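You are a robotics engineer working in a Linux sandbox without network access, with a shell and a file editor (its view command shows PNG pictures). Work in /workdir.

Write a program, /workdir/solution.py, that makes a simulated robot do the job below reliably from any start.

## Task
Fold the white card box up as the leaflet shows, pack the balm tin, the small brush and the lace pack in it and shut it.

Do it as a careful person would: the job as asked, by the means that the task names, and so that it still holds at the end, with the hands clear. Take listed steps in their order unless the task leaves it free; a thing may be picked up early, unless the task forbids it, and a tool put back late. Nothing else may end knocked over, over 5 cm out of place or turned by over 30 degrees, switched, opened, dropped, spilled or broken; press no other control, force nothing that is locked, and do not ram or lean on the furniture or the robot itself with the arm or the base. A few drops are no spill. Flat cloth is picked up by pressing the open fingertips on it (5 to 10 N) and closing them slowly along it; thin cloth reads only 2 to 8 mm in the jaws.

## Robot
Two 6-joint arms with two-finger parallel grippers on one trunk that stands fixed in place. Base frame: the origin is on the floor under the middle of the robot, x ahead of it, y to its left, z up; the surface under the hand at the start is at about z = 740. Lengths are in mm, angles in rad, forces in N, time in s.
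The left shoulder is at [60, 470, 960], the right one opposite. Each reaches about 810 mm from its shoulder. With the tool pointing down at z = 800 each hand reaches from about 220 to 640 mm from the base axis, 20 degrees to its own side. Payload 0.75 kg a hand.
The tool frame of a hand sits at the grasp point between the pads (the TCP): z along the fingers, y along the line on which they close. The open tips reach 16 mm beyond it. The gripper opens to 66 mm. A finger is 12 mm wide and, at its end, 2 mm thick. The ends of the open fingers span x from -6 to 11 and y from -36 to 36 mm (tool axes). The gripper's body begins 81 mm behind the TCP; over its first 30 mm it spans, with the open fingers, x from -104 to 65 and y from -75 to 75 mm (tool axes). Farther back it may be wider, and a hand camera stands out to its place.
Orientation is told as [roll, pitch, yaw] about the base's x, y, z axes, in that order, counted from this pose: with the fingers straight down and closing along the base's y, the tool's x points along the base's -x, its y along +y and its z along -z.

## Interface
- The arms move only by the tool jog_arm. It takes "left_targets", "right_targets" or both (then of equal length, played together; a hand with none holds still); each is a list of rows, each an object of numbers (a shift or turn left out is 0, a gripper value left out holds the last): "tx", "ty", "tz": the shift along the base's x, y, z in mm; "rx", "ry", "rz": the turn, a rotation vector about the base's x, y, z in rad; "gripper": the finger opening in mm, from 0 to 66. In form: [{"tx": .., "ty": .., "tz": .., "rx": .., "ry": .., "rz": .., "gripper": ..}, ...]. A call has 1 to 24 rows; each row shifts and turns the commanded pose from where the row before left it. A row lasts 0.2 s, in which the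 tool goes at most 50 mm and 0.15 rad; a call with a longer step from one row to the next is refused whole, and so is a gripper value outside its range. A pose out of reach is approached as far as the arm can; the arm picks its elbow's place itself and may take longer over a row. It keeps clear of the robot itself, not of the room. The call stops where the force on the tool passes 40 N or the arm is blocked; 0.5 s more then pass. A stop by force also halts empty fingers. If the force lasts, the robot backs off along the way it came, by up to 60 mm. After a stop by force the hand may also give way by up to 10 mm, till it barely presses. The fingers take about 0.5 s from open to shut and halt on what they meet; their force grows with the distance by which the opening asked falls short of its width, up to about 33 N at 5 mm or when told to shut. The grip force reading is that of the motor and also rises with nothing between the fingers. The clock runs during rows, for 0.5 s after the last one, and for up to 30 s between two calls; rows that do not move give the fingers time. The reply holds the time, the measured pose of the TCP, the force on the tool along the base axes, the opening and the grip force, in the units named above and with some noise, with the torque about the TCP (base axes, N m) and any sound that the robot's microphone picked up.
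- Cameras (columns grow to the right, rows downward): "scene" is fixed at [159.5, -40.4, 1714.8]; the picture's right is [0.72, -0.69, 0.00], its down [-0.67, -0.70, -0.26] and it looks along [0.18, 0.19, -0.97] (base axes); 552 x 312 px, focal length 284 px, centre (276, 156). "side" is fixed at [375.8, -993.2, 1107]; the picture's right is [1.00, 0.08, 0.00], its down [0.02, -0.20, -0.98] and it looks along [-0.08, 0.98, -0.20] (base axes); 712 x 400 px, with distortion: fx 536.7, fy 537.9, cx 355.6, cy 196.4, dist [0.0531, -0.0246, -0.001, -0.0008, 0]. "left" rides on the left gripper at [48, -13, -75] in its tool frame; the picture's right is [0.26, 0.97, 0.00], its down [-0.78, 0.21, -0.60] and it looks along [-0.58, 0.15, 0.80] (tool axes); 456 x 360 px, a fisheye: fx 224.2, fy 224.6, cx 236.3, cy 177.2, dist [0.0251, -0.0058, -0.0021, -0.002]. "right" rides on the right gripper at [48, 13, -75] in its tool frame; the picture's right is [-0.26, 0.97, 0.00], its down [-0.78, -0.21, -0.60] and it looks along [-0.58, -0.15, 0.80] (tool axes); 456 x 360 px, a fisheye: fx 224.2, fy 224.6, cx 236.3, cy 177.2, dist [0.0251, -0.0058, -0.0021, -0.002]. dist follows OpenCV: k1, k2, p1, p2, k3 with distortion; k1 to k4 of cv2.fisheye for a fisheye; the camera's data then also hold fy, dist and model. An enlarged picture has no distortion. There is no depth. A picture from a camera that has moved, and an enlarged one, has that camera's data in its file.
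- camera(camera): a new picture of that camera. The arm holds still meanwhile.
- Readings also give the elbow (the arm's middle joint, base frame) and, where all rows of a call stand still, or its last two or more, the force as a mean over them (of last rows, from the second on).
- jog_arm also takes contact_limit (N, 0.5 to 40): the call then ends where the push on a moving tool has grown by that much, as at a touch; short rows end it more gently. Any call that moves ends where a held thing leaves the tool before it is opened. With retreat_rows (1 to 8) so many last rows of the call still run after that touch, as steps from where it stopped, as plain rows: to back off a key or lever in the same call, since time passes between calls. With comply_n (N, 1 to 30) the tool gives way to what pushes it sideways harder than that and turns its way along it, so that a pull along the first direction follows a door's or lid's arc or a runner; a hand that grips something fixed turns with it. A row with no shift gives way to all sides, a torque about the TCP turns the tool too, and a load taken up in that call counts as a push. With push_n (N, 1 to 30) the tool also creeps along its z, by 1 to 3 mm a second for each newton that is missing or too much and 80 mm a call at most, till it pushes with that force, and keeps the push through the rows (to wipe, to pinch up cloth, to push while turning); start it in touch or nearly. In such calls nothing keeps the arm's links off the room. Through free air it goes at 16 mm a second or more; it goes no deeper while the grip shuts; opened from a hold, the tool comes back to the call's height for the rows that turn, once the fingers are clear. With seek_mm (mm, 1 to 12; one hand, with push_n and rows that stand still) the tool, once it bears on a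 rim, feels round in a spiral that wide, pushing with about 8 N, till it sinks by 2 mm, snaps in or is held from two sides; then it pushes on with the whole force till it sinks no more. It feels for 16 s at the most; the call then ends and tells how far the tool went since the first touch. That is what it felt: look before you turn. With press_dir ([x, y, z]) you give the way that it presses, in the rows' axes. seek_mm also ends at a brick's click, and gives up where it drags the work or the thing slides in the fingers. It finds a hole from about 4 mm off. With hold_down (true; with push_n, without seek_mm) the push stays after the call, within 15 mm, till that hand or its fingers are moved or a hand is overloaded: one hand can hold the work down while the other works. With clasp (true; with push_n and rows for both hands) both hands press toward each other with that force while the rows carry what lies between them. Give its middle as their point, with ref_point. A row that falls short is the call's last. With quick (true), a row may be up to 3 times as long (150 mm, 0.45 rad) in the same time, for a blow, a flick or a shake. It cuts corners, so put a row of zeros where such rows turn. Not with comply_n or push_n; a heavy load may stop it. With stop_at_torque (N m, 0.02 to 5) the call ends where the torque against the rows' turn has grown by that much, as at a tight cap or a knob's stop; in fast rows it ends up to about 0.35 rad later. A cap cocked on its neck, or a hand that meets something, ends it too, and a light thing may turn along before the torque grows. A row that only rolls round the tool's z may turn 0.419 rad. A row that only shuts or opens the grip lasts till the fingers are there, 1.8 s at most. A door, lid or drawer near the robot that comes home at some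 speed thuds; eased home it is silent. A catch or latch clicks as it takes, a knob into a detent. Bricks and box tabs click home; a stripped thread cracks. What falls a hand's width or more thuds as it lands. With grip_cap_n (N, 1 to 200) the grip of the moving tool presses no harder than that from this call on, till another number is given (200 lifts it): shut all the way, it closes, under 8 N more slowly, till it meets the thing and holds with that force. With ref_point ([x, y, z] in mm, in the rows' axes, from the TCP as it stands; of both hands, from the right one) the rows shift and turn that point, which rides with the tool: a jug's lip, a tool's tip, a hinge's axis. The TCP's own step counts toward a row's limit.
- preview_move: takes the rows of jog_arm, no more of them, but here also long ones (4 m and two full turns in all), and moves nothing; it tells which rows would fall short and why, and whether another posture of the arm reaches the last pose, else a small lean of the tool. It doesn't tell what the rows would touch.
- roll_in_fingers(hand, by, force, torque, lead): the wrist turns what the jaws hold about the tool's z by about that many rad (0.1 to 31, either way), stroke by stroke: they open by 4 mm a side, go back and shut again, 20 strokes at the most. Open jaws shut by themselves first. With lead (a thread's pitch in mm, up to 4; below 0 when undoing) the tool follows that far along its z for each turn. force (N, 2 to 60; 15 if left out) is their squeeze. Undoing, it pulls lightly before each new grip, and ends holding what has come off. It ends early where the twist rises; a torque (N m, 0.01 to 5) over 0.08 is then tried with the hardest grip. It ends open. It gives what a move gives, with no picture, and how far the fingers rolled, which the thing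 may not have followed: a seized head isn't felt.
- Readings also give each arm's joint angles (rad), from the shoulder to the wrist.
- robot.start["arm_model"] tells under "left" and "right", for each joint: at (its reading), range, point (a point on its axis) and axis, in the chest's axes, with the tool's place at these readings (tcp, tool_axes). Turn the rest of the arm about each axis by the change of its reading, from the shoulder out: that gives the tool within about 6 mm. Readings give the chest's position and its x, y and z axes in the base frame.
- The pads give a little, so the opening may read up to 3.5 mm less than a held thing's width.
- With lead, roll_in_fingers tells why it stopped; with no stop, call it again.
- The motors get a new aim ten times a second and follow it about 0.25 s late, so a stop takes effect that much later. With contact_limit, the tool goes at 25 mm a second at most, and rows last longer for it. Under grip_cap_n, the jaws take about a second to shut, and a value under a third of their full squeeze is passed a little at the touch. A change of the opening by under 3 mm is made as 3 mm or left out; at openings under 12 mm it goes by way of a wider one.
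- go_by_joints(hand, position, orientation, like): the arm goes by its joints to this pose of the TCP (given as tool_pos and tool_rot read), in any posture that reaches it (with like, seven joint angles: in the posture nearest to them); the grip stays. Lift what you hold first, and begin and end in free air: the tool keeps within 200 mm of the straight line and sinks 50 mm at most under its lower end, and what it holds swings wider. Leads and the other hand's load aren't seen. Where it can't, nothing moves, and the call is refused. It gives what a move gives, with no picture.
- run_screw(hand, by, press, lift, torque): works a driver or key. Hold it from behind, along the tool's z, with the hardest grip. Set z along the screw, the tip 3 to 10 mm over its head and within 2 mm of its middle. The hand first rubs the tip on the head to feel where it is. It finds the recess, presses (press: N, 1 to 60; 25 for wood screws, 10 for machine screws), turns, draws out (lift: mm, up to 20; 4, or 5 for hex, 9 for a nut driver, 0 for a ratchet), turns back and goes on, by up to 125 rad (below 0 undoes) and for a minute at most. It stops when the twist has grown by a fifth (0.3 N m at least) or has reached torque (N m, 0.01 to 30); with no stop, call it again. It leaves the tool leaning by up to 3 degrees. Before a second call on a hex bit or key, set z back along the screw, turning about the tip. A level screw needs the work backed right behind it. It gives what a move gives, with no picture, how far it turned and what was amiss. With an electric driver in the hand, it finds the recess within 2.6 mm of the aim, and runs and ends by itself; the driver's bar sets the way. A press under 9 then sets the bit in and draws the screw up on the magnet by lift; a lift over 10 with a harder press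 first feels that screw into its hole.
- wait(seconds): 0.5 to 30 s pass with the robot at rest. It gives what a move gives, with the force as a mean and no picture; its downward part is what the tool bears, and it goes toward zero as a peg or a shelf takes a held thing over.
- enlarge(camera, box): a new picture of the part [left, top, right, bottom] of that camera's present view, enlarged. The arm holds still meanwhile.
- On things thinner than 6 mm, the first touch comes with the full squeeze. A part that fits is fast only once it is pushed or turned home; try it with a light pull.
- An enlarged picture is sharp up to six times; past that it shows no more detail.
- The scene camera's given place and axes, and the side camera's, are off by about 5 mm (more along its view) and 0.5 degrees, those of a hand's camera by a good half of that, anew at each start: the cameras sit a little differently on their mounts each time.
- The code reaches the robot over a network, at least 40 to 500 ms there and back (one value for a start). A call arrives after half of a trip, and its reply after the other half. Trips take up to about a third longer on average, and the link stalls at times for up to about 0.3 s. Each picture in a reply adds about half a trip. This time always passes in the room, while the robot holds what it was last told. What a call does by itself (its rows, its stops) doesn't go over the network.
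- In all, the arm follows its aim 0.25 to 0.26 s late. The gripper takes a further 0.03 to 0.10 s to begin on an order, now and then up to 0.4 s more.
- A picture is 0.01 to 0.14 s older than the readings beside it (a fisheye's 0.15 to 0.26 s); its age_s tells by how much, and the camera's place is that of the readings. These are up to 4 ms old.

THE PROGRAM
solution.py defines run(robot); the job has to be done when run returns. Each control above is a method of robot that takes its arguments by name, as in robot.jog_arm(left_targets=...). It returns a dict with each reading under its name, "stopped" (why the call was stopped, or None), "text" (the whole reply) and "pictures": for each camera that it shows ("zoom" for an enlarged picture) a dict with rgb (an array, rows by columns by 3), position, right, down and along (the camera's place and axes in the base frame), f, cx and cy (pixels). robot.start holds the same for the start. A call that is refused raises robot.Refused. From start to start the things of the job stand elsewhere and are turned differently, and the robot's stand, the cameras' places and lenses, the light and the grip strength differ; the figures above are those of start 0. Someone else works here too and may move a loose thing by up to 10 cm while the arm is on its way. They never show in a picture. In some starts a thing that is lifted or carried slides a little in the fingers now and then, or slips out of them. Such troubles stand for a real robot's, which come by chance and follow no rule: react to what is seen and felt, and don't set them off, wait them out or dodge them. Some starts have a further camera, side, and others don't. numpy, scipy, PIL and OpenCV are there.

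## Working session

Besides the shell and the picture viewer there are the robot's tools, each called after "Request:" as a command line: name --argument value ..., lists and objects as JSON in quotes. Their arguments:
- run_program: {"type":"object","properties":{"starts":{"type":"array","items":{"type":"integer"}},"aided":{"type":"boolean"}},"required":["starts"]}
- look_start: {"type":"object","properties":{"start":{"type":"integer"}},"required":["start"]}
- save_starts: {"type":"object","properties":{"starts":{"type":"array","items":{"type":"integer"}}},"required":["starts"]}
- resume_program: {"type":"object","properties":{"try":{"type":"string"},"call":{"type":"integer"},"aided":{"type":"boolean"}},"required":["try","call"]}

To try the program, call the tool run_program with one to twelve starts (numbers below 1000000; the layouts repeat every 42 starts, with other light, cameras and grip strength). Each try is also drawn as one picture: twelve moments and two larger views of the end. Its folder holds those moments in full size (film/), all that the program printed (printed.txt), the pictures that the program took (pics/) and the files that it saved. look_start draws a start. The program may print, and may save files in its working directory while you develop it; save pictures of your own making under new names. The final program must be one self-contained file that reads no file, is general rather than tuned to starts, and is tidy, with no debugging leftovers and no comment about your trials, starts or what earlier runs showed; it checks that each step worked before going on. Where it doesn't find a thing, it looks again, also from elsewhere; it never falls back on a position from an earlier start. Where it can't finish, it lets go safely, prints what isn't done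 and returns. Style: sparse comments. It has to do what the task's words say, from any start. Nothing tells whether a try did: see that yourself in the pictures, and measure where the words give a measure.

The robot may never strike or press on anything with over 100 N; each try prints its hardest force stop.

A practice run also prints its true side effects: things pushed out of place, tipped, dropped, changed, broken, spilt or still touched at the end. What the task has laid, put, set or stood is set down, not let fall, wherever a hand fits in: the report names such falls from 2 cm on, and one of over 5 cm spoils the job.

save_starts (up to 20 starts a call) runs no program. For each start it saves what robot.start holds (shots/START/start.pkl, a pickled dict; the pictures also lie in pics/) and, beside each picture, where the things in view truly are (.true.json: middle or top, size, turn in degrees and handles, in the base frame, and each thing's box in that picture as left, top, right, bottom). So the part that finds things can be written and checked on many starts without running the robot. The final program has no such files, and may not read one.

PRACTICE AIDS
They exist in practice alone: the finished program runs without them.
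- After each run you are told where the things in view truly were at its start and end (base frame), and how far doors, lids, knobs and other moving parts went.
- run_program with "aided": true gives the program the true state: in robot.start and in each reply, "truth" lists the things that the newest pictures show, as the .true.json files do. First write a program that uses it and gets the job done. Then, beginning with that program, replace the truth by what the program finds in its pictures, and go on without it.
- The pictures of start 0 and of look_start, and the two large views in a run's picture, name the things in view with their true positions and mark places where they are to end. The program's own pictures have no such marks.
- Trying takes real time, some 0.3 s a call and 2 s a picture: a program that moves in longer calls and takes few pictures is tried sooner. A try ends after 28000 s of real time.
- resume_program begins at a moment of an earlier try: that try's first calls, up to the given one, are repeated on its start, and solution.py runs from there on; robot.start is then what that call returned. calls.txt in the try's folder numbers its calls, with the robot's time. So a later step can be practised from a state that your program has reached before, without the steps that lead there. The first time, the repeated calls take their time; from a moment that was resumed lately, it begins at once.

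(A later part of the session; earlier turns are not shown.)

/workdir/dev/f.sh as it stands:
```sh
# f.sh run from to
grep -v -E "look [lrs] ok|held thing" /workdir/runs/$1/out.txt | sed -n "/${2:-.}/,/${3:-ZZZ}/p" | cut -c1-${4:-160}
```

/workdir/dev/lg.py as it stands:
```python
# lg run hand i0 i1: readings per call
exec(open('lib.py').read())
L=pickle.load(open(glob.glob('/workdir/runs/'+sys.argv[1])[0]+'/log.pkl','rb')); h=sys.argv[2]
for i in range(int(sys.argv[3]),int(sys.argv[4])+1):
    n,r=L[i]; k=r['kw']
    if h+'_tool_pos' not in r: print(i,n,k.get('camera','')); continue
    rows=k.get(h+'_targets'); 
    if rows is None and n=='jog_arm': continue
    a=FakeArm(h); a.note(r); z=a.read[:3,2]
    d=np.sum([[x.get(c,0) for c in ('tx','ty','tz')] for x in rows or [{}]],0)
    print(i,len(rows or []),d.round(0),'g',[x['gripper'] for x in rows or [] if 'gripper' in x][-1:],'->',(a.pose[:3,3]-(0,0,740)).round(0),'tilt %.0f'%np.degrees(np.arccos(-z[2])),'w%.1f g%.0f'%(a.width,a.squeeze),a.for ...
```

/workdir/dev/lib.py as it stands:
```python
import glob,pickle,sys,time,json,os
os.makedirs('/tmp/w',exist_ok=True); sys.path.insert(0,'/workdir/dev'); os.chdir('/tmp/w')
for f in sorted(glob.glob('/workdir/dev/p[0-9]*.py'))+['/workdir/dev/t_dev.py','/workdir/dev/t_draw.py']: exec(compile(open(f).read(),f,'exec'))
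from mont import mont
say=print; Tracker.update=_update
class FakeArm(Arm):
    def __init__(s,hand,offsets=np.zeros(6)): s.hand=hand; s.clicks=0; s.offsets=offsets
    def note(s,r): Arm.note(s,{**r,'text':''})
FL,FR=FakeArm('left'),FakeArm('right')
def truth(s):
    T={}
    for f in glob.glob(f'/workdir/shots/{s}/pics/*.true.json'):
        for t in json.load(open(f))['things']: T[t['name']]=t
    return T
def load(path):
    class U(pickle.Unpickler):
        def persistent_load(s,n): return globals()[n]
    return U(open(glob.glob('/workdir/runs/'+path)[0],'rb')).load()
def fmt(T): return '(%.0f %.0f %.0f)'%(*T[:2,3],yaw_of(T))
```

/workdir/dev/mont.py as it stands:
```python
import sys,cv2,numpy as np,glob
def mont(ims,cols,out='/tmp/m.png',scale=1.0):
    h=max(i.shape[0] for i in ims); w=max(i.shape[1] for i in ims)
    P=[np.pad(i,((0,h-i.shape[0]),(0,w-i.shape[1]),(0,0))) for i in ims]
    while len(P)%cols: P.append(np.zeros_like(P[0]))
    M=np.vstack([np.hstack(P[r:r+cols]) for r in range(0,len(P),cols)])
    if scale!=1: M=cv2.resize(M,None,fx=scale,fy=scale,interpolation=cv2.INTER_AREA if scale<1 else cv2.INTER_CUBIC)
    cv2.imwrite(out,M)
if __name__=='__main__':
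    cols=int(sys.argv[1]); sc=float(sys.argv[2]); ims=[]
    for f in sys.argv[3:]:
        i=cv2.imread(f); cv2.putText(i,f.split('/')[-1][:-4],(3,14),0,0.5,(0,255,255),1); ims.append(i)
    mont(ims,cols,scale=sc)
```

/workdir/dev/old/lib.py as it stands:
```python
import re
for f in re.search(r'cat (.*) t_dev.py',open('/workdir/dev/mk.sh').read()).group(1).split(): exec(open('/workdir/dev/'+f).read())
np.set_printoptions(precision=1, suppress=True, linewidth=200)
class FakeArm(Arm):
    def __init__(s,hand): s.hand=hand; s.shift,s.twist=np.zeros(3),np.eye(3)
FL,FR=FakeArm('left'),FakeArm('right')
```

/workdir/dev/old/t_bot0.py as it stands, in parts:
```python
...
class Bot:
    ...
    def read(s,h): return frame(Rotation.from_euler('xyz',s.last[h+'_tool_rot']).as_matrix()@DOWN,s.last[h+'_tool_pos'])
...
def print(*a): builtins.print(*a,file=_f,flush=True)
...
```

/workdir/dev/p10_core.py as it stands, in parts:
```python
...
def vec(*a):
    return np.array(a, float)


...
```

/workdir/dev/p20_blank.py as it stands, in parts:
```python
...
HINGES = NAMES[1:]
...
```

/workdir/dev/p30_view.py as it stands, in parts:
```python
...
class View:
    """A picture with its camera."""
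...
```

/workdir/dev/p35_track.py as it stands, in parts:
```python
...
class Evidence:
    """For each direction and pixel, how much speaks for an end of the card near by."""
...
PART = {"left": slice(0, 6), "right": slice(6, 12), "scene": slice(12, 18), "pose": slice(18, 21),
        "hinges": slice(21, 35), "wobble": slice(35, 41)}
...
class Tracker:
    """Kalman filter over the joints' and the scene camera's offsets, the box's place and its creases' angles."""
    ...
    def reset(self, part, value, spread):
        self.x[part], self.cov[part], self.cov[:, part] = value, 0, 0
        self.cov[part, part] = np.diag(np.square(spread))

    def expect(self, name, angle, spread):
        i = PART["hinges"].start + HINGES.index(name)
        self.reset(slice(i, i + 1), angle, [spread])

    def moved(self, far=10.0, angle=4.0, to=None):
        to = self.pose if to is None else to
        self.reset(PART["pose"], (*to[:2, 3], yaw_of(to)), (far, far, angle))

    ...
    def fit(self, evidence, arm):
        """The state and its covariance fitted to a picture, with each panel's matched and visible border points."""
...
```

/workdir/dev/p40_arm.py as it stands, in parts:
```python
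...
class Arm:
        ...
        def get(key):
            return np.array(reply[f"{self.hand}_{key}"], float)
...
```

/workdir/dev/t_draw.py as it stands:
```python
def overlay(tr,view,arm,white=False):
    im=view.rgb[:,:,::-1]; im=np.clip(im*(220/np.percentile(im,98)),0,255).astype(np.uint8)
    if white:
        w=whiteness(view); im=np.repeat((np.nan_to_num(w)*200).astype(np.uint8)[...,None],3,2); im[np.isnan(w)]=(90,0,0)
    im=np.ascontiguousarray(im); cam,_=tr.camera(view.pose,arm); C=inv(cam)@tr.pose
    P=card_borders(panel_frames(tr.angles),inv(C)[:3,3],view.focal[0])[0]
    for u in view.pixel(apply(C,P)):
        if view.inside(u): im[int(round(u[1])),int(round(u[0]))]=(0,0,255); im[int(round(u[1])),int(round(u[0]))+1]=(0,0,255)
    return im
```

View /tmp/m.png

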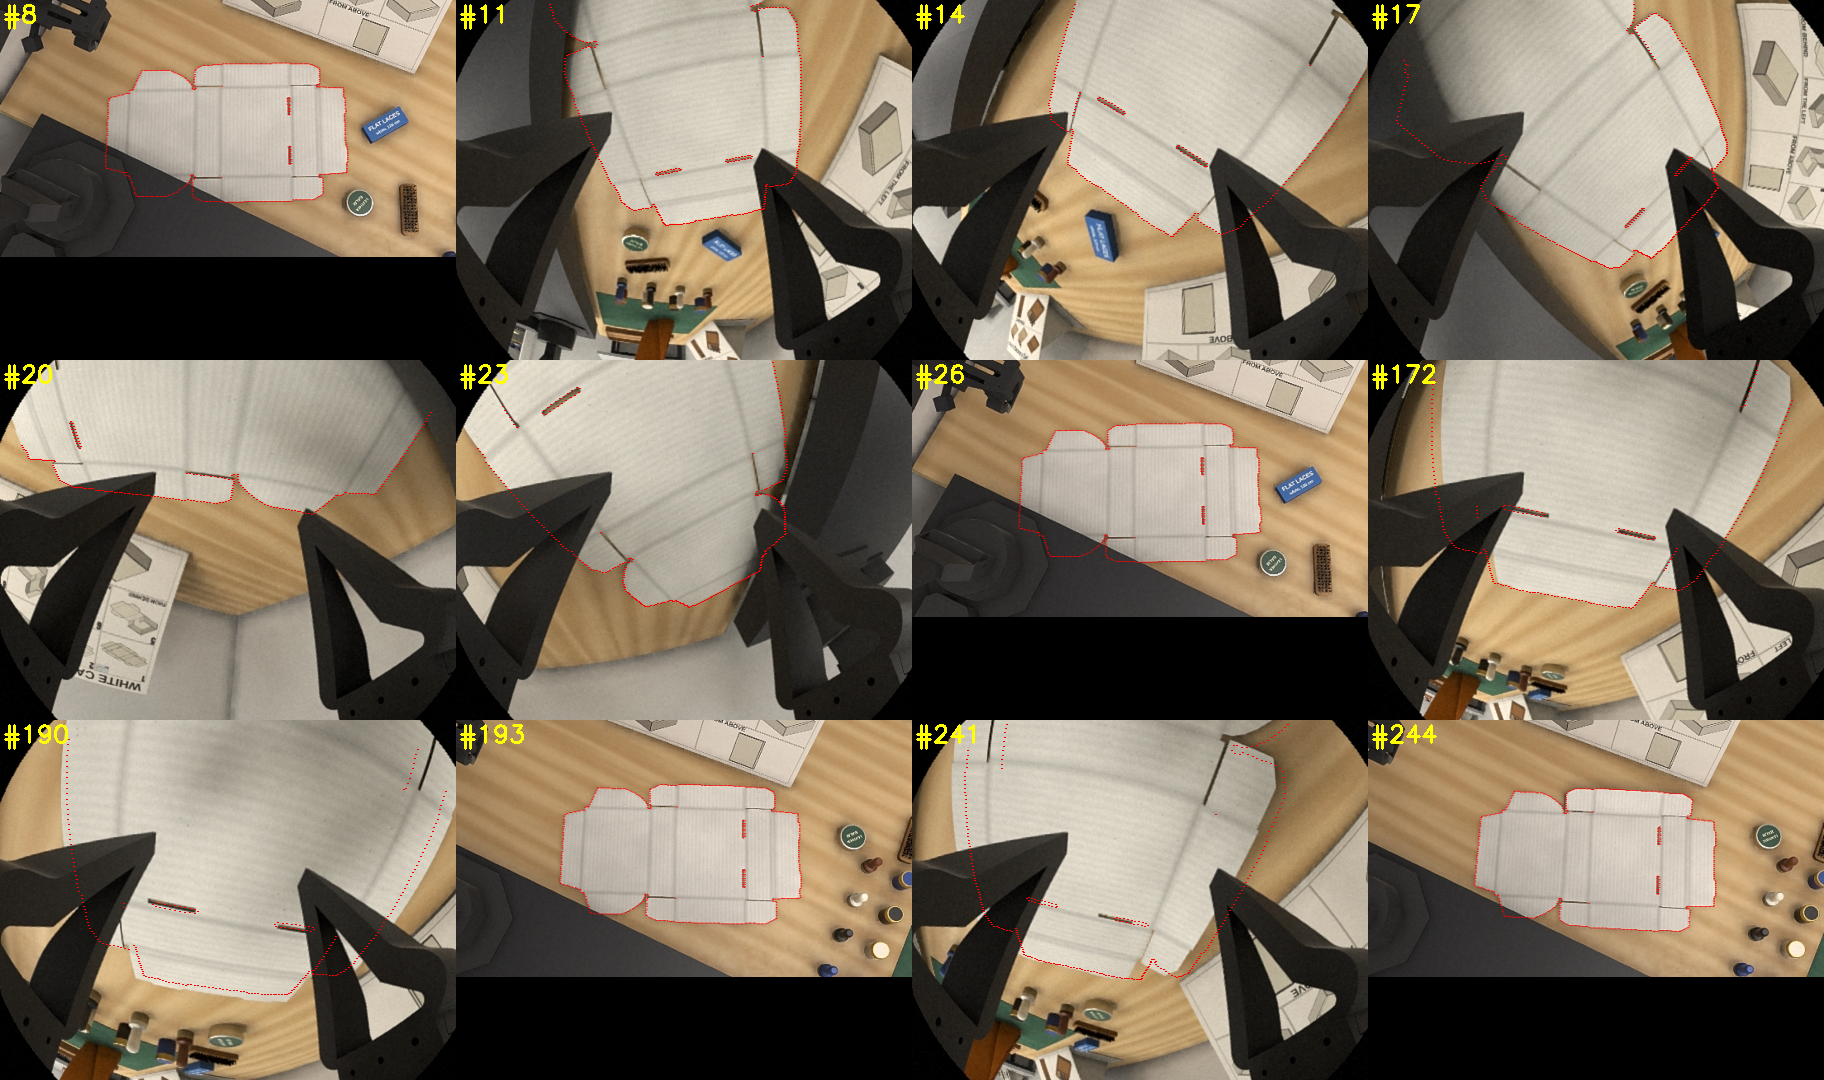

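```bash
cd /workdir/dev; cat > d30.py <<'EOF'
# wobble needed with the true pose
exec(open('lib.py').read())
L=pickle.load(open(glob.glob('/workdir/runs/'+sys.argv[1])[0]+'/log.pkl','rb'))
for i,(n,r) in enumerate(L[:int(sys.argv[3])]):
    if 'fit' not in r or i<int(sys.argv[2]) or r['fit'][2] is None: continue
    (x,cov),after,a=r['fit']; tr=Tracker(); tr.x[:]=x; tr.cov=cov.copy()
    arm=FakeArm(a[0],tr.x[PART[a[0]]]); arm.joints,arm.lens,arm.mount=a[1:]
    v=View(list(r['pictures'].values())[0]); T=r['true']
    tr.moved(0.5,0.2,T['pose'])
    for h in HINGES: tr.expect(h,T['ang'][h],1)
    tr.reset(PART[a[0]],tr.x[PART[a[0]]].copy(),[1e-4]*6)
    tr.reset(PART['wobble'],0,vec(6,6,6,.03,.03,.03))
    f,c,m,vis=tr.fit(Evidence(v),arm); w=f[PART['wobble']]
    print(i,a[0][0],f'{m.sum()}/{vis.sum()}','shift',w[:3],'turn',np.degrees(w[3:]),'offs',np.degrees(x[PART[a[0]]]),'q',np.round(a[1],1),'scene',x[PART['scene']][:3])
EOF
python3 d30.py 057_start20 0 520 | cut -c1-200; echo; python3 d30.py 057_start10 0 330 | cut -c1-200
```

```text
11 l 226/226 shift [ 1.7 -1.6 -0. ] turn [-0.2 -2.1  0.1] offs [0. 0. 0. 0. 0. 0.] q [ 0.6 -0.1  2.1  0.   1.1 -1. ] scene [-0.5  0.2  1. ]
14 l 197/197 shift [-7.5 -0.5  1.2] turn [ 0.2  0.4 -0.7] offs [ 0.2  0.1 -0.  -1.1 -2.   1. ] q [ 0.4  0.4  1.7  0.4  1.3 -0.7] scene [-0.7  0.7  0.8]
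17 l 211/211 shift [-4.1  0.5 -0.2] turn [-0.1  0.4 -0.2] offs [ 0.6 -0.1  0.  -1.2 -1.7  1.5] q [ 0.8 -0.4  2.7 -0.6  0.7 -0.8] scene [-1.2  0.5  1.2]
20 l 173/173 shift [-3.6 -1.9 -0.8] turn [ 0.1  0.1 -0.4] offs [ 0.5 -0.1  0.1 -1.2 -1.8  1.4] q [ 0.7 -0.3  2.5 -0.4  0.8  1.3] scene [-1.2  0.6  1.2]
23 l 191/194 shift [-3.2 -0.8  0.7] turn [-0.1 -0.1 -0.6] offs [ 0.6 -0.2  0.2 -1.2 -1.9  1.5] q [0.6 0.4 1.7 0.2 1.4 1.9] scene [-1.1  0.4  1.5]
30 r 189/189 shift [-6.4  0.9 -1.7] turn [ 2.4  0.6 -1.4] offs [0. 0. 0. 0. 0. 0.] q [ 1.   0.8  0.9 -0.2  1.  -0.4] scene [-2.1  1.3  1.3]
33 r 113/115 shift [-4.7  0.   3.8] turn [ 0.4  0.3 -0.1] offs [-0.3  0.2  0.2  1.4 -1.9  0.9] q [ 1.2  0.8  1.  -0.4  1.   0.6] scene [-1.5  1.8  1. ]
36 r 291/297 shift [-4.1 -6.8  0.3] turn [-0.2  1.2 -0.7] offs [ 0.1  0.2  0.5  0.7 -2.5  1.7] q [ 1.   0.8  0.9 -0.2  1.  -1.1] scene [-1.6  2.4  0.7]
172 l 186/186 shift [-7.9 -0.5  7.6] turn [-0.2  0.5 -0.5] offs [ 0.3 -0.3  0.4 -1.3 -1.9  1.4] q [ 0.6  0.3  2.   0.   0.9 -0.5] scene [-1.9  2.5  0.6]
190 l 157/157 shift [-7.7 -3.9 -9.9] turn [-0.5  0.2 -0.4] offs [ 0.  -0.4  0.5 -1.4 -1.9  1.3] q [ 0.9  0.7  1.4  0.   1.1 -0.3] scene [-2.   2.8  0.6]
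196 l 214/214 shift [-7.  -2.2 -0.6] turn [ 0.2  0.6 -0.2] offs [ 0.  -0.4  0.4 -1.3 -1.9  1.3] q [ 0.7  0.5  1.6  0.   1.1 -0.5] scene [-1.9  0.9 -0.1]
219 l 203/203 shift [-5.4 -4.9 -0.4] turn [-0.1  0.5  0.3] offs [ 0.  -0.2  0.3 -1.3 -1.7  1.3] q [ 0.7  0.5  1.6  0.   1.1 -0.5] scene [-1.7  1.2  0. ]
241 l 188/188 shift [ 1.2 -7.  -5.9] turn [-0.   0.3  0.6] offs [-0.  -0.2  0.2 -1.3 -1.7  1.3] q [ 0.7  0.5  1.6  0.   1.1 -0.5] scene [-1.6  1.5  0.1]
247 l 214/214 shift [-9.6 -4.6  0.3] turn [0.1 0.6 0.3] offs [-0.1 -0.2  0.2 -1.3 -1.7  1.3] q [ 0.7  0.5  1.6  0.   1.1 -0.5] scene [-1.3  1.2 -0.1]
277 l 197/197 shift [-6.3 -6.3 -1.3] turn [-0.1  0.2 -0.4] offs [-0.1 -0.2  0.2 -1.3 -1.6  1.3] q [ 0.7  0.5  1.6  0.   1.1 -0.5] scene [-1.3  1.3 -0.2]
280 l 164/164 shift [-11.   -4.9   1.2] turn [-0.7 -0.  -0.8] offs [-0.1 -0.1  0.1 -1.3 -1.6  1.3] q [ 0.9  0.6  1.5  0.   1.1 -0.4] scene [-1.   1.3 -0.2]
293 l 137/142 shift [-7.1 -5.4 -7.3] turn [-0.7 -0.3  0.5] offs [-0.1 -0.1  0.1 -1.3 -1.7  1.4] q [ 0.8  0.6  1.5  0.   1.1 -0.4] scene [-1.   1.  -0.2]
299 l 209/209 shift [-7.9 -5.1 -0.9] turn [-0.   0.2  0.2] offs [-0.1 -0.1  0.1 -1.3 -1.7  1.4] q [ 0.7  0.5  1.6  0.   1.1 -0.5] scene [-1.1  1.1 -0.2]
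328 l 187/187 shift [-0.1 -8.6 -5.4] turn [ 0.   0.4 -0.3] offs [-0.1 -0.1  0.1 -1.3 -1.7  1.4] q [ 0.7  0.5  1.6  0.   1.1 -0.5] scene [-1.1  1.2 -0.2]
331 l 165/165 shift [-10.8  -4.7   1.6] turn [-0.6  0.1 -0.9] offs [-0.1 -0.1  0.1 -1.4 -1.6  1.4] q [ 0.8  0.6  1.5  0.   1.1 -0.4] scene [-0.8  1.3 -0.3]
345 l 143/148 shift [-7.6 -4.1 -7.3] turn [-0.5 -0.1 -0.4] offs [-0.1 -0.1  0.1 -1.4 -1.7  1.4] q [ 0.8  0.6  1.5  0.   1.1 -0.4] scene [-0.8  1.1 -0.3]
351 l 213/215 shift [-7.5 -2.1  0.1] turn [-0.1  0.4  0. ] offs [-0.1 -0.1  0.1 -1.4 -1.7  1.4] q [ 0.7  0.5  1.6  0.   1.1 -0.5] scene [-1.   1.2 -0.3]
382 l 193/193 shift [-3.5 -7.9 -2.5] turn [-0.1  0.2 -0.7] offs [-0.1 -0.1  0.  -1.4 -1.7  1.4] q [ 0.7  0.5  1.6  0.   1.1 -0.5] scene [-0.9  1.2 -0.3]
384 l 135/135 shift [-10.6  -4.5   0. ] turn [-0.3  0.  -0.6] offs [-0.1 -0.   0.  -1.4 -1.7  1.4] q [ 0.7  0.7  1.1  0.   1.3 -0.5] scene [-0.8  1.2 -0.3]
394 l 113/113 shift [-9.1 -4.9 -6.5] turn [ 0.  -0.5 -0.2] offs [-0.1  0.  -0.  -1.3 -1.6  1.5] q [ 0.6  0.7  1.3  0.   1.3 -1. ] scene [-0.7  0.9 -0.3]
397 l 199/199 shift [-7.2 -5.7  0.7] turn [-0.1 -0.1 -0.3] offs [-0.1  0.  -0.1 -1.3 -1.6  1.5] q [ 0.6  0.4  1.7  0.   1.  -1. ] scene [-0.6  0.9 -0.3]
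424 l 178/183 shift [-6.3 -7.4 -3.5] turn [-0.  -0.3 -0.5] offs [-0.1  0.1 -0.1 -1.3 -1.6  1.4] q [ 0.6  0.4  1.7  0.   1.1 -1. ] scene [-0.5  0.9 -0.3]
453 l 198/198 shift [-7.6 -6.6  0.5] turn [-0.2 -0.  -0.6] offs [-0.2  0.1 -0.1 -1.3 -1.6  1.4] q [ 0.6  0.3  1.8  0.   1.  -1. ] scene [-0.3  0.9 -0.3]
479 l 193/193 shift [-7.2 -8.5 -1.9] turn [-0.1 -0.1 -0.6] offs [-0.2  0.1 -0.2 -1.3 -1.6  1.4] q [ 0.6  0.3  1.8  0.   1.  -1. ] scene [-0.1  0.8 -0.3]
481 l 136/136 shift [-13.1   0.8  -0.1] turn [-0.2 -0.2 -0.4] offs [-0.2  0.1 -0.2 -1.3 -1.6  1.4] q [ 0.7  0.5  1.5  0.   1.2 -0.9] scene [-0.   0.9 -0.3]
489 l 107/108 shift [-11.   -3.6  -7.8] turn [ 0.2 -0.6  0.2] offs [-0.2  0.1 -0.2 -1.3 -1.6  1.4] q [ 0.6  0.7  1.3  0.   1.2 -1. ] scene [-0.   0.9 -0.3]
493 l 250/251 shift [-7.8 -3.4  3.7] turn [ 0.1  0.6 -0.1] offs [-0.2  0.1 -0.2 -1.3 -1.6  1.4] q [0.9 0.4 1.7 0.  1.1 2.4] scene [-0.   0.9 -0.3]
513 l 244/246 shift [-10.6  -3.2   2.5] turn [-0.6  0.  -0.6] offs [-0.2  0.1 -0.2 -1.3 -1.6  1.5] q [0.9 0.4 1.7 0.  1.1 2.4] scene [-0.1  0.9 -0.3]

11 l 216/217 shift [-1.5 -3.1 -1.3] turn [-0.7 -1.3 -4.3] offs [0. 0. 0. 0. 0. 0.] q [ 0.7  0.1  1.8  0.   1.2 -0.9] scene [-0.6 -0.2  2.6]
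14 l 190/190 shift [-3.4  1.8  1. ] turn [-0.4 -0.3 -0.7] offs [ 0.5  0.1  0.2 -0.4 -1.8 -2.6] q [ 0.5  0.6  1.3  0.4  1.4 -0.5] scene [-0.2 -0.7  2.7]
17 l 230/233 shift [-5.   0.3 -0. ] turn [ 0.5  0.3 -0.8] offs [-0.1  0.1  0.3 -0.1 -1.9 -3.5] q [ 1.  -0.1  2.4 -0.6  0.8 -0.6] scene [0.  0.2 2.2]
20 l 186/186 shift [-4.  -2.2 -0. ] turn [-0.2 -0.2 -0.8] offs [-0.4  0.   0.3 -0.1 -1.9 -3.9] q [ 0.9  0.   2.2 -0.4  0.9  1.6] scene [0.3 1.1 1.7]
23 l 191/204 shift [-4.5 -0.4 -0.2] turn [-0.3 -0.4 -0.7] offs [-0.2  0.   0.3 -0.1 -2.  -3.7] q [0.6 0.6 1.3 0.2 1.6 2.1] scene [0.3 0.4 2.3]
30 r 158/162 shift [-1.4 -3.7 -1.6] turn [-0.7  0.5  1.1] offs [0. 0. 0. 0. 0. 0.] q [ 0.9  0.7  1.  -0.3  0.9 -0.5] scene [0.4 0.4 2.4]
33 r 85/90 shift [-2.5  0.3  0.6] turn [-0.1  0.4 -0.7] offs [-0.8  0.1 -0.   1.4 -0.1 -3. ] q [ 1.   0.8  1.  -0.5  1.   0.5] scene [-1.1  0.3  2.6]
36 r 258/287 shift [-3.8 -1.3 -0.6] turn [-0.1  0.3 -0.5] offs [-0.7  0.1 -0.1  1.2  0.1 -2.6] q [ 0.9  0.8  1.  -0.3  0.9 -1.1] scene [-1.6  0.3  2.6]
127 l 177/177 shift [-5.5  0.7  0.8] turn [-0.   0.1 -0.5] offs [-0.  -0.   0.4 -0.1 -2.1 -3.8] q [ 0.7  0.5  1.6  0.   1.  -0.2] scene [-1.8  0.5  2.5]
145 l 180/180 shift [-4.5  0.1  0.6] turn [-0.   0.  -0.1] offs [ 0.1 -0.1  0.5 -0.1 -2.1 -3.8] q [ 0.4  0.5  1.8 -0.   1.  -0.5] scene [-1.7  0.4  2.5]
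148 l 230/230 shift [-4.4 -0.5  0.8] turn [ 0.2  0.1 -0.1] offs [ 0.1 -0.1  0.5 -0.1 -2.1 -3.8] q [ 0.4  0.2  2.1  0.   0.9 -0.4] scene [-1.8  0.4  2.5]
164 l 234/234 shift [-4.5 -0.4  0.2] turn [ 0.2  0.1 -0.1] offs [ 0.1 -0.1  0.5 -0.2 -2.1 -3.9] q [ 0.4  0.2  2.1  0.   0.9 -0.4] scene [-1.8  0.5  2.5]
178 l 229/232 shift [-4.3 -1.1  0.7] turn [0.1 0.1 0.5] offs [ 0.1 -0.1  0.5 -0.2 -2.1 -3.9] q [ 0.4  0.2  2.  -0.   0.9 -0.4] scene [-2.   0.5  2.5]
203 l 228/231 shift [-4.1 -0.5  0.7] turn [0.1 0.  0.4] offs [ 0.1 -0.1  0.5 -0.2 -2.1 -3.8] q [ 0.4  0.2  2.  -0.   1.  -0.4] scene [-2.2  0.5  2.6]
226 l 231/234 shift [-4.3 -0.2  0.8] turn [0.1 0.1 0.6] offs [ 0.2 -0.2  0.6 -0.2 -2.1 -3.8] q [ 0.4  0.2  2.   0.   1.  -0.4] scene [-2.3  0.5  2.6]
229 l 168/171 shift [-4.6  1.8  0.8] turn [-0.1  0.1  0.6] offs [ 0.2 -0.2  0.6 -0.2 -2.1 -3.8] q [ 0.3  0.5  1.7  0.   1.  -0.4] scene [-2.5  0.5  2.6]
243 l 181/181 shift [-3.8  1.   0.8] turn [-0.1 -0.  -0.1] offs [ 0.2 -0.2  0.6 -0.2 -2.1 -3.8] q [ 0.3  0.4  1.8 -0.   1.  -0.5] scene [-2.5  0.6  2.6]
246 l 230/231 shift [-3.7  0.4  0.6] turn [ 0.1  0.1 -0.1] offs [ 0.2 -0.2  0.6 -0.2 -2.1 -3.8] q [ 0.3  0.2  2.1  0.   0.9 -0.5] scene [-2.5  0.6  2.6]
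271 l 236/239 shift [-3.6  0.3  0.8] turn [-0.1  0.   0.5] offs [ 0.2 -0.2  0.6 -0.2 -2.1 -3.9] q [ 0.3  0.2  2.1  0.   0.9 -0.5] scene [-2.5  0.6  2.6]
273 l 158/160 shift [-3.3  0.1  0.3] turn [-0.3  0.   0.2] offs [ 0.2 -0.2  0.6 -0.2 -2.1 -3.8] q [ 0.5  0.3  1.9  0.   1.  -0.3] scene [-2.6  0.6  2.6]
283 l 120/120 shift [-3.9  0.3 -0. ] turn [ 0.1 -0.  -0. ] offs [ 0.2 -0.2  0.6 -0.2 -2.1 -3.9] q [ 0.7  0.3  2.   0.   1.  -0.7] scene [-2.6  0.6  2.6]
287 l 245/245 shift [-3.   0.8  1.4] turn [-0.3 -0.4 -0.1] offs [ 0.2 -0.2  0.6 -0.2 -2.  -3.9] q [0.6 0.4 1.7 0.  1.1 2.4] scene [-2.5  0.6  2.6]
309 l 241/242 shift [-4.   1.6 -0.4] turn [-0.1 -0.6 -0.1] offs [ 0.2 -0.2  0.5 -0.2 -2.  -3.8] q [ 0.6  0.4  1.7 -0.   1.1  2.4] scene [-2.4  0.3  2.8]
```

```bash
cd /workdir/dev; sed -n 1,30p p38_bench.py; sh f.sh 057_start35 . "MARK room" | head -20; sh f.sh 057_start35 "MARK stood" | head -30;  sh f.sh 057_start6 . "MARK room"; sh f.sh 057_start6 "MARK stood" | head -30; cat d25.py d26.py
```

```text
# name: length, width and height; then the length, width, bottom and top of what stands out in a picture
THINGS = {"lace pack": ((85, 36, 19), (85, 36, 0, 19)), "small brush": ((100, 32, 20), (95, 28, 8, 19)),
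          "balm tin": ((52, 52, 20), (52, 52, 0, 20))}


def outline_of(name, length, width):
    if name == "balm tin":
        return np.array([(np.cos(a), np.sin(a)) for a in np.arange(20) * np.pi / 10]) * length / 2
    return np.array([(-1, -1), (1, -1), (1, 1), (-1, 1)]) * vec(length, width) / 2


def footprint(name, pose):
    return apply(pose, np.pad(outline_of(name, *THINGS[name][0][:2]), ((0, 0), (0, 1))))


def card_polygons(pose, angles):
    return [apply(pose @ F, [(*p, 0) for p in PANELS[n][3]]) for n, F in zip(NAMES, panel_frames(angles))]


def ramp(x, none, full):
    return ((x - none) / (full - none)).clip(0, 1)


class Patch:
    """A picture laid flat on the table's plane, with what stands out from the ground's colour."""

    def __init__(self, view, camera, low, high, cell):
        self.eye, self.low, self.cell = camera[:3, 3], vec(*low), cell
        self.xy = np.stack(np.meshgrid(*[np.arange(a, b, cell) for a, b in zip(low, high)], indexing="ij"), -1)
        uv = view.pixel(apply(inv(camera), np.dstack([self.xy, np.full(self.xy.shape[:2], TABLE)])))
MARK cal 38
#212 STUCK the small brush can't be picked up
END  | 339 240 741 -21 0 [ 311.  -299.4    7.5] [252.  -56.5   8.5] [ 412.5 -396.5    8.5]
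MARK cal 38
MARK room 138
sideL #142 -0 16 28 38 70 81 #245 f1 p0.0 (460 327 28) (501 337 32)
MARK sideL 245
#353 STOP 2 (left hand): the force on the tool 
sideR #249 0 19 29 34 40 66 74 77 79 80 #494 f1 p0.0 (500 337 32) (429 316 22)
MARK sideR 494
#494 shift (429 316 22) (410 330 -27) 2.2
wingL #511 3/0 9/6 23 33 62 86 95 #669 f0 p0.5 (407 333 -27) (475 310 -33)
MARK wingL 669
#669 shift (475 310 -33) (470 315 9) 2.9
#749 STOP 2 (left hand): the force on the tool 
#793 STOP 1 (left hand): the force on the tool 
wingR #683 0 19 30 44/41 67 74 92 #834 f1 p-0.5 (469 316 9) (434 301 21)
MARK wingR 834
flap #837 -0 5 17 27 38 62 #936 f1 p0.0 (434 300 21) (460 237 19)
MARK flap 936
#936 shift (460 237 19) (455 240 -36) 1.9
#1051 STOP 2 (left hand): the force on the tool 
inner #950 0 10 21 31 44/41 58 #1081 f0 p0.0 (452 238 -36) (476 268 -36)
MARK inner 1081
#1086 shift (476 268 -36) (365 15 -9) 8.6
#1117 look r BAD 62/124 err -8 4 -1
#1117 ear fearR 0 est 0 true -1 12.0 0.0 inner=56 flap=62 sideR=78 wingR=91 sideL=82 fearL=-4 bearL=-4 wingL=94 | 373 14 741 -8 0
#1130 ear fearR 1 est 47 true 49 12.0 0.0 sideR=73 fearR=49 | 373 13 741 -8 0
#1146 ear fearR 2 est 89 true 89 12.0 0.0 sideR=75 fearR=89 | 374 12 741 -8 0
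MARK fearR 1147
#1152 look l BAD 17/159 err 5 -5 0
#1167 look r BAD 35/134 err -5 3 -1
#1167 ear fearL 0 est -3 true -4 12.0 0.0  | 375 13 741 -8 0
#1181 ear fearL 1 est 46 true 46 12.0 0.0 sideL=80 fearL=46 | 375 12 741 -8 0
#1196 ear fearL 2 est 88 true 88 12.0 0.0 fearL=88 | 376 12 741 -8 0
MARK fearL 1197
#1203 look r BAD 20/173 err 5 -7 -1
#1218 ear bearL 0 est -4 true -4 -0.0 1.0  | 376 24 741 -7 0
#1230 ear bearL 1 est 52 true 51 -0.0 1.0 bearL=51 | 377 25 741 -8 0
#1244 ear bearL 2 est 87 true 88 -0.0 1.0 sideL=78 bearL=88 | 377 25 741 -8 0
MARK bearL 1245
#1266 ear bearR 0 est -3 true -1 -24.0 0.0  | 379 27 741 -8 0
#1279 ear bearR 1 est 48 true 48 -24.0 0.0 sideR=78 bearR=48 | 377 31 741 -6 0
#1294 ear bearR 2 est 87 true 88 -24.0 0.0 bearR=88 | 378 31 741 -6 0
MARK bearR 1295
MARK ears 1304
#1304 shift (372 25 -6) (380 30 -27) 6.9
#1331 look r BAD 88/148 err -5 1 -0
#1331 front est 0 58 sideL=82 fearL=84 | 385 31 741 -27 0
#1345 front est 33 39 front=42 inner=21 fearL=88 | 388 30 741 -26 0
#1373 squeezed [ 57.2 -64.6  27.4] w13.9 g13 Fz7 | front=90 top=41 inner=124 sideR=87 sideL=87 fearL=90 | 385 28 742 -27 0
#1404 TEXT ['heard: click, click']
MARK front 1425
#1425 shift (380 29 -27) (365 30 -9) 2.2
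#1442 look r BAD 30/135 err -4 2 0 top 79/88?1 inner 100/91?1
#1480 lowered [  0.4 224.  119.6] w1.7 g33 Fz-0 | top=88 inner=91 back=25 lid=13 flap=50 sideR=89 sideL=90 | 372 33 741 -9 0
#1484 curled [  0.3 226.6  73.3] w1.7 g33 Fz4 | back=23 lid=16 flap=125 | 373 34 759 -9 14
#1489 stood 24 7 63 lid=14 flap=64 | 373 24 741 -8 0
MARK stood 1489
#1492 small brush cost 25.3
#1611 STUCK the small brush can't be picked up
END front=89 top=88 inner=91 back=24 lid=14 flap=64 sideR=89 fearR=90 bearR=87 wingR=91 sideL=90 fearL=90 bearL=87 wingL=94 | 373 24 741 -8 0 [249.7 -81.    7.5
MARK stood 1489
#1492 small brush cost 25.3
#1611 STUCK the small brush can't be picked up
END front=89 top=88 inner=91 back=24 lid=14 flap=64 sideR=89 fearR=90 bearR=87 wingR=91 sideL=90 fearL=90 bearL=87 wingL=94 | 373 24 741 -8 0 [249.7 -81.    7.5
exec(open('lib.py').read())
def swept_of(j):
    got={}
    Carrier.search=lambda s,n:True
    Carrier.clear=lambda s,k:got.update(k=k)
    j.cleared={}; j.make_room(0); return got['k']
ims=[]
for run in sys.argv[1:]:
    j=load(run+'/mark_cal.pkl')['job']
    for a in j.arms: a.offsets=j.box.x[PART[a.hand]]
    K=swept_of(j); j.bench.clutter([]); c=Carrier(j); tree=cKDTree(K[:,:2])
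    im=np.dstack([(j.bench.room>0)*120+60]*3).astype(np.uint8); px=lambda P:np.round((P[...,:2]-j.bench.low)[...,::-1]/j.bench.cell).astype(np.int32)
    for p in px(K): cv2.circle(im,tuple(map(int,p)),1,(255,255,255),-1)
    for name in sorted(THINGS,key=lambda n:j.things[n][1,3]):
        cv2.polylines(im,[px(footprint(name,j.things[name]))],True,(0,0,255))
        if tree.query(footprint(name,j.things[name])[:,:2])[0].min()>14: continue
        move,goal=c.aside(name,K); goals,prices=c.free_spots(name,K,False); k=np.argmin([gap(g,goal)[0]+gap(g,goal)[1] for g in goals])
        print(run,name,fmt(j.things[name]),move.arm.hand,'grasp %.1f'%move.price,fmt(goal),'spot %.1f put %.1f'%(prices[k],j.cost(move,goal[None],False)[0]-move.price),'best grasp %.1f'%c.grasps(name)[0].price)
        j.things[name]=goal; cv2.polylines(im,[px(footprint(name,goal))],True,(0,255,0))
    ims.append(np.ascontiguousarray(im[::-1,::-1]))
mont(ims,3,scale=1)
exec(open('lib.py').read())
for s in range(40):
    T=truth(s); out=[]
    for name in THINGS:
        if name not in T: continue
        P=planar(*T[name]['centre'][:2],T[name]['yaw']); best=[]
        for lim in (5,12,20):
            c=[(a.strain([P@stance(planar(0,0,h,0),(0,0,3),l,p)]),a.hand[0]) for a in (FL,FR) for h in (np.arange(0,360,30) if 'tin' in name else (90,270)) for l in (-lim,0,lim) for p in (-30,-15,0,15,30)]
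            best.append(min(c))
        if best[0][0]>3: out.append('%s %s '%(name[:5],fmt(P))+' '.join('%.0f%s'%b for b in best))
    if out: print(s,out)
```

```bash
cd /workdir/dev; python3 lg.py 057_start35 left 39 212 | awk 'NR<=48' | cut -c1-130; python3 - <<'EOF'
import pickle,numpy as np
L=pickle.load(open('/workdir/runs/057_start35/log.pkl','rb'))
for i in range(39,212):
    n,r=L[i]
    for h in ('left','right'):
        k=r['kw'].get(h+'_targets')
        if k and len(k)==1 and k[0].get('gripper')==0 and len(k[0])==1: print(i,h,r[h+'_tool_pos'],r[h+'_width'],r[h+'_grasp_force'],r[h+'_joint angles'])
EOF
```

```text
39 enlarge scene
40 enlarge scene
41 enlarge scene
44 camera right
86 enlarge scene
89 camera right
126 enlarge scene
129 camera right
140 camera right
151 camera right
162 camera right
172 camera right
183 camera right
194 camera right
205 camera right
57 right [370.6, -119.2, 756.2] 34.7 22.1 [0.836, 0.838, 0.0, 1.318, 0.026, 1.213, -0.192]
99 right [304.7, -0.5, 759.6] 49.5 21.7 [1.059, 0.85, 0.0, 1.264, 0.099, 0.993, 2.32]
```

```bash
cd /workdir/dev; python3 lg.py 057_start35 right 126 152 | cut -c1-130; python3 - <<'EOF'
import pickle,numpy as np
L=pickle.load(open('/workdir/runs/057_start35/log.pkl','rb'))
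for i in (128,131,133,135): print(L[i][1].get('right_joint angles'))
L=pickle.load(open('/workdir/runs/057_start6/log.pkl','rb'))
for i in range(1492,1520): 
    r=L[i][1]
    if r['kw'].get('left_targets'): print(i,r.get('left_joint angles'),r['left_tool_pos'],r['left_width'])
EOF
python3 d25.py 057_start35 057_start6 057_start4 057_start14
```

```text
126 enlarge scene
127 21 [ 276.  538. -247.] g [66.0] -> [554.  91. 110.] tilt 50 w65.9 g0 [-2. -2.  2.] 
128 1 [  4.   1. -24.] g [66.0] -> [555.  93.  87.] tilt 49 w65.9 g0 [-12. -11.   2.] 
129 camera right
130 2 [  5.  -3. -45.] g [56.0] -> [558.  90.  46.] tilt 48 w56.2 g0 [-11. -12.   5.] 
131 1 [ 3. -0. -5.] g [56.0] -> [564.  93.  60.] tilt 50 w56.2 g0 [-24. -24.  10.] 
132 1 [ -4.  -3. -19.] g [56.0] -> [564.  93.  60.] tilt 50 w56.2 g0 [-10. -10.  10.] 
133 1 [ -4.  -3. -19.] g [56.0] -> [561.  90.  48.] tilt 49 w56.2 g0 [-8. -9.  9.] 
134 1 [ -0.   0. -27.] g [] -> [559.  88.  40.] tilt 49 w56.2 g0 [-7. -6.  8.] 
135 1 [  1.   2. -19.] g [] -> [560.  88.  41.] tilt 49 w56.2 g0 [-9. -9.  8.] 
136 2 [-2.  1. 70.] g [] -> [552.  83.  65.] tilt 46 w56.2 g0 [ 9. 11. -5.] 
137 3 [ 6.  7. 53.] g [66.0] -> [561.  91. 122.] tilt 50 w65.9 g0 [13. 14. -2.] 
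138 1 [ -1.   0. -37.] g [66.0] -> [560.  91. 107.] tilt 50 w65.9 g0 [-11. -12.   2.] 
139 1 [ -1.  -0. -22.] g [66.0] -> [560.  90.  86.] tilt 49 w65.9 g0 [-11. -12.   2.] 
140 camera right
141 2 [  0.  -1. -44.] g [56.0] -> [562.  90.  54.] tilt 49 w56.2 g0 [-6. -7.  6.] 
142 1 [ -2.  -0. -12.] g [56.0] -> [563.  90.  52.] tilt 50 w56.2 g0 [-10. -11.   9.] 
143 1 [ -2.  -0. -10.] g [56.0] -> [563.  90.  51.] tilt 50 w56.2 g0 [-17. -17.   9.] 
144 1 [ -2.  -0. -10.] g [56.0] -> [561.  89.  46.] tilt 49 w56.2 g0 [-8. -8.  8.] 
145 1 [ -0.   1. -25.] g [] -> [560.  88.  42.] tilt 49 w56.2 g0 [-7. -7.  8.] 
146 1 [  1.   2. -21.] g [] -> [559.  87.  39.] tilt 49 w56.2 g0 [-7. -8.  8.] 
147 2 [-2.  1. 70.] g [] -> [551.  83.  68.] tilt 46 w56.2 g0 [ 3.  3. -5.] 
148 3 [ 7.  6. 51.] g [66.0] -> [559.  91. 124.] tilt 51 w65.9 g0 [13. 14. -2.] 
149 2 [  1.  -1. -38.] g [66.0] -> [559.  91. 102.] tilt 50 w65.9 g0 [-11. -12.   2.] 
150 1 [  0.  -0. -17.] g [66.0] -> [558.  90.  85.] tilt 49 w65.9 g0 [-12. -12.   2.] 
151 camera right
152 2 [  2.  -0. -44.] g [56.0] -> [564.  94.  63.] tilt 50 w56.2 g0 [-15. -14.   9.] 
[0.833, 1.126, 0.0, 0.661, 0.129, 0.508, -0.159]
[0.826, 1.197, 0.0, 0.621, 0.119, 0.454, -0.155]
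[0.826, 1.203, 0.0, 0.646, 0.12, 0.44, -0.157]
[0.826, 1.204, 0.0, 0.665, 0.129, 0.419, -0.159]
1493 [0.483, 0.597, 0.0, 1.183, -0.033, 0.826, 2.717] [605.2, 189.4, 940.6] 66.0
1494 [0.496, 0.892, 0.0, 0.778, 0.031, 0.84, 3.051] [662.4, 139.5, 910.6] 66.0
1495 [0.496, 1.007, 0.0, 0.731, 0.045, 0.817, 3.058] [665.8, 135.7, 853.5] 66.0
1496 [0.496, 1.058, 0.0, 0.691, 0.045, 0.815, 3.061] [668.6, 134.1, 835.5] 66.0
1497 [0.494, 1.065, 0.0, 0.686, 0.045, 0.813, 3.061] [668.9, 134.5, 831.8] 66.0
1498 [0.494, 1.072, 0.0, 0.677, 0.045, 0.82, 3.06] [669.0, 134.6, 830.1] 66.0
1500 [0.487, 1.103, 0.0, 0.702, 0.051, 0.74, 3.058] [674.4, 137.2, 807.2] 56.1
1501 [0.487, 1.115, 0.0, 0.703, 0.052, 0.728, 3.056] [674.1, 137.3, 800.5] 56.1
1502 [0.485, 1.129, 0.0, 0.703, 0.056, 0.703, 3.056] [676.3, 137.5, 792.8] 56.1
1503 [0.483, 1.134, 0.0, 0.703, 0.058, 0.698, 3.056] [676.6, 138.1, 789.6] 56.1
1504 [0.483, 1.148, 0.0, 0.707, 0.058, 0.679, 3.058] [676.3, 138.1, 780.7] 56.1
1505 [0.483, 1.168, 0.0, 0.707, 0.059, 0.668, 3.056] [674.7, 139.2, 768.3] 56.1
1506 [0.482, 1.091, 0.0, 0.705, 0.059, 0.78, 3.056] [670.7, 142.1, 810.5] 56.1
1507 [0.475, 0.962, 0.0, 0.616, 0.061, 0.929, 3.061] [676.9, 142.0, 919.7] 66.0
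1508 [0.476, 0.96, 0.0, 0.688, 0.056, 0.838, 3.06] [679.2, 141.6, 901.7] 66.0
1509 [0.478, 0.981, 0.0, 0.737, 0.056, 0.773, 3.06] [678.0, 141.3, 874.5] 66.0
1510 [0.478, 1.002, 0.0, 0.74, 0.056, 0.766, 3.056] [676.8, 141.4, 859.9] 66.0
1511 [0.48, 1.019, 0.0, 0.74, 0.056, 0.757, 3.06] [675.7, 140.1, 849.2] 66.0
1513 [0.482, 1.089, 0.0, 0.728, 0.056, 0.721, 3.06] [675.2, 140.2, 809.3] 56.1
1514 [0.482, 1.107, 0.0, 0.724, 0.056, 0.707, 3.06] [675.5, 140.2, 799.6] 56.1
1515 [0.482, 1.133, 0.0, 0.707, 0.056, 0.698, 3.06] [676.6, 139.5, 789.7] 56.1
1516 [0.483, 1.133, 0.0, 0.707, 0.056, 0.693, 3.06] [676.7, 138.3, 790.0] 56.1
1517 [0.483, 1.15, 0.0, 0.707, 0.056, 0.681, 3.06] [676.1, 138.7, 779.1] 56.1
1518 [0.483, 1.168, 0.0, 0.705, 0.058, 0.665, 3.06] [675.6, 138.8, 768.9] 56.1
1519 [0.483, 1.103, 0.0, 0.658, 0.054, 0.803, 3.065] [674.7, 138.4, 818.0] 56.1
057_start35 lace pack (379 -131 66) right grasp 0.5 (523 -164 -120) spot 1.1 put 0.0 best grasp 0.0
057_start35 balm tin (310 -5 -8) right grasp 0.0 (577 -290 60) spot 2.4 put 0.7 best grasp 0.0
057_start35 small brush (556 94 60) left grasp 34.7 (595 88 0) spot 2.3 put 3.7 best grasp 23.2
057_start6 balm tin (430 -14 -8) right grasp 1.9 (355 -254 -90) spot 4.0 put 0.0 best grasp 0.6
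057_start6 small brush (550 61 10) left grasp 5.6 (679 124 -30) spot 5.4 put 19.0 best grasp 5.6
057_start4 small brush (484 -11 80) right grasp 2.7 (571 -92 30) spot 2.2 put 0.8 best grasp 2.6
057_start4 lace pack (586 49 104) left grasp 8.7 (607 34 120) spot 3.9 put 8.9 best grasp 8.7
057_start4 balm tin (328 61 -8) right grasp 0.8 (283 -236 180) spot 2.1 put 0.0 best grasp 0.0
057_start14 lace pack (418 -74 86) right grasp 0.5 (532 -164 60) spot 1.2 put 0.0 best grasp 0.0
057_start14 small brush (523 -17 144) left grasp 5.9 (604 34 150) spot 3.0 put 13.4 best grasp 5.9
057_start14 balm tin (331 25 -8) right grasp 0.5 (586 -272 -90) spot 2.6 put 0.0 best grasp 0.0
```

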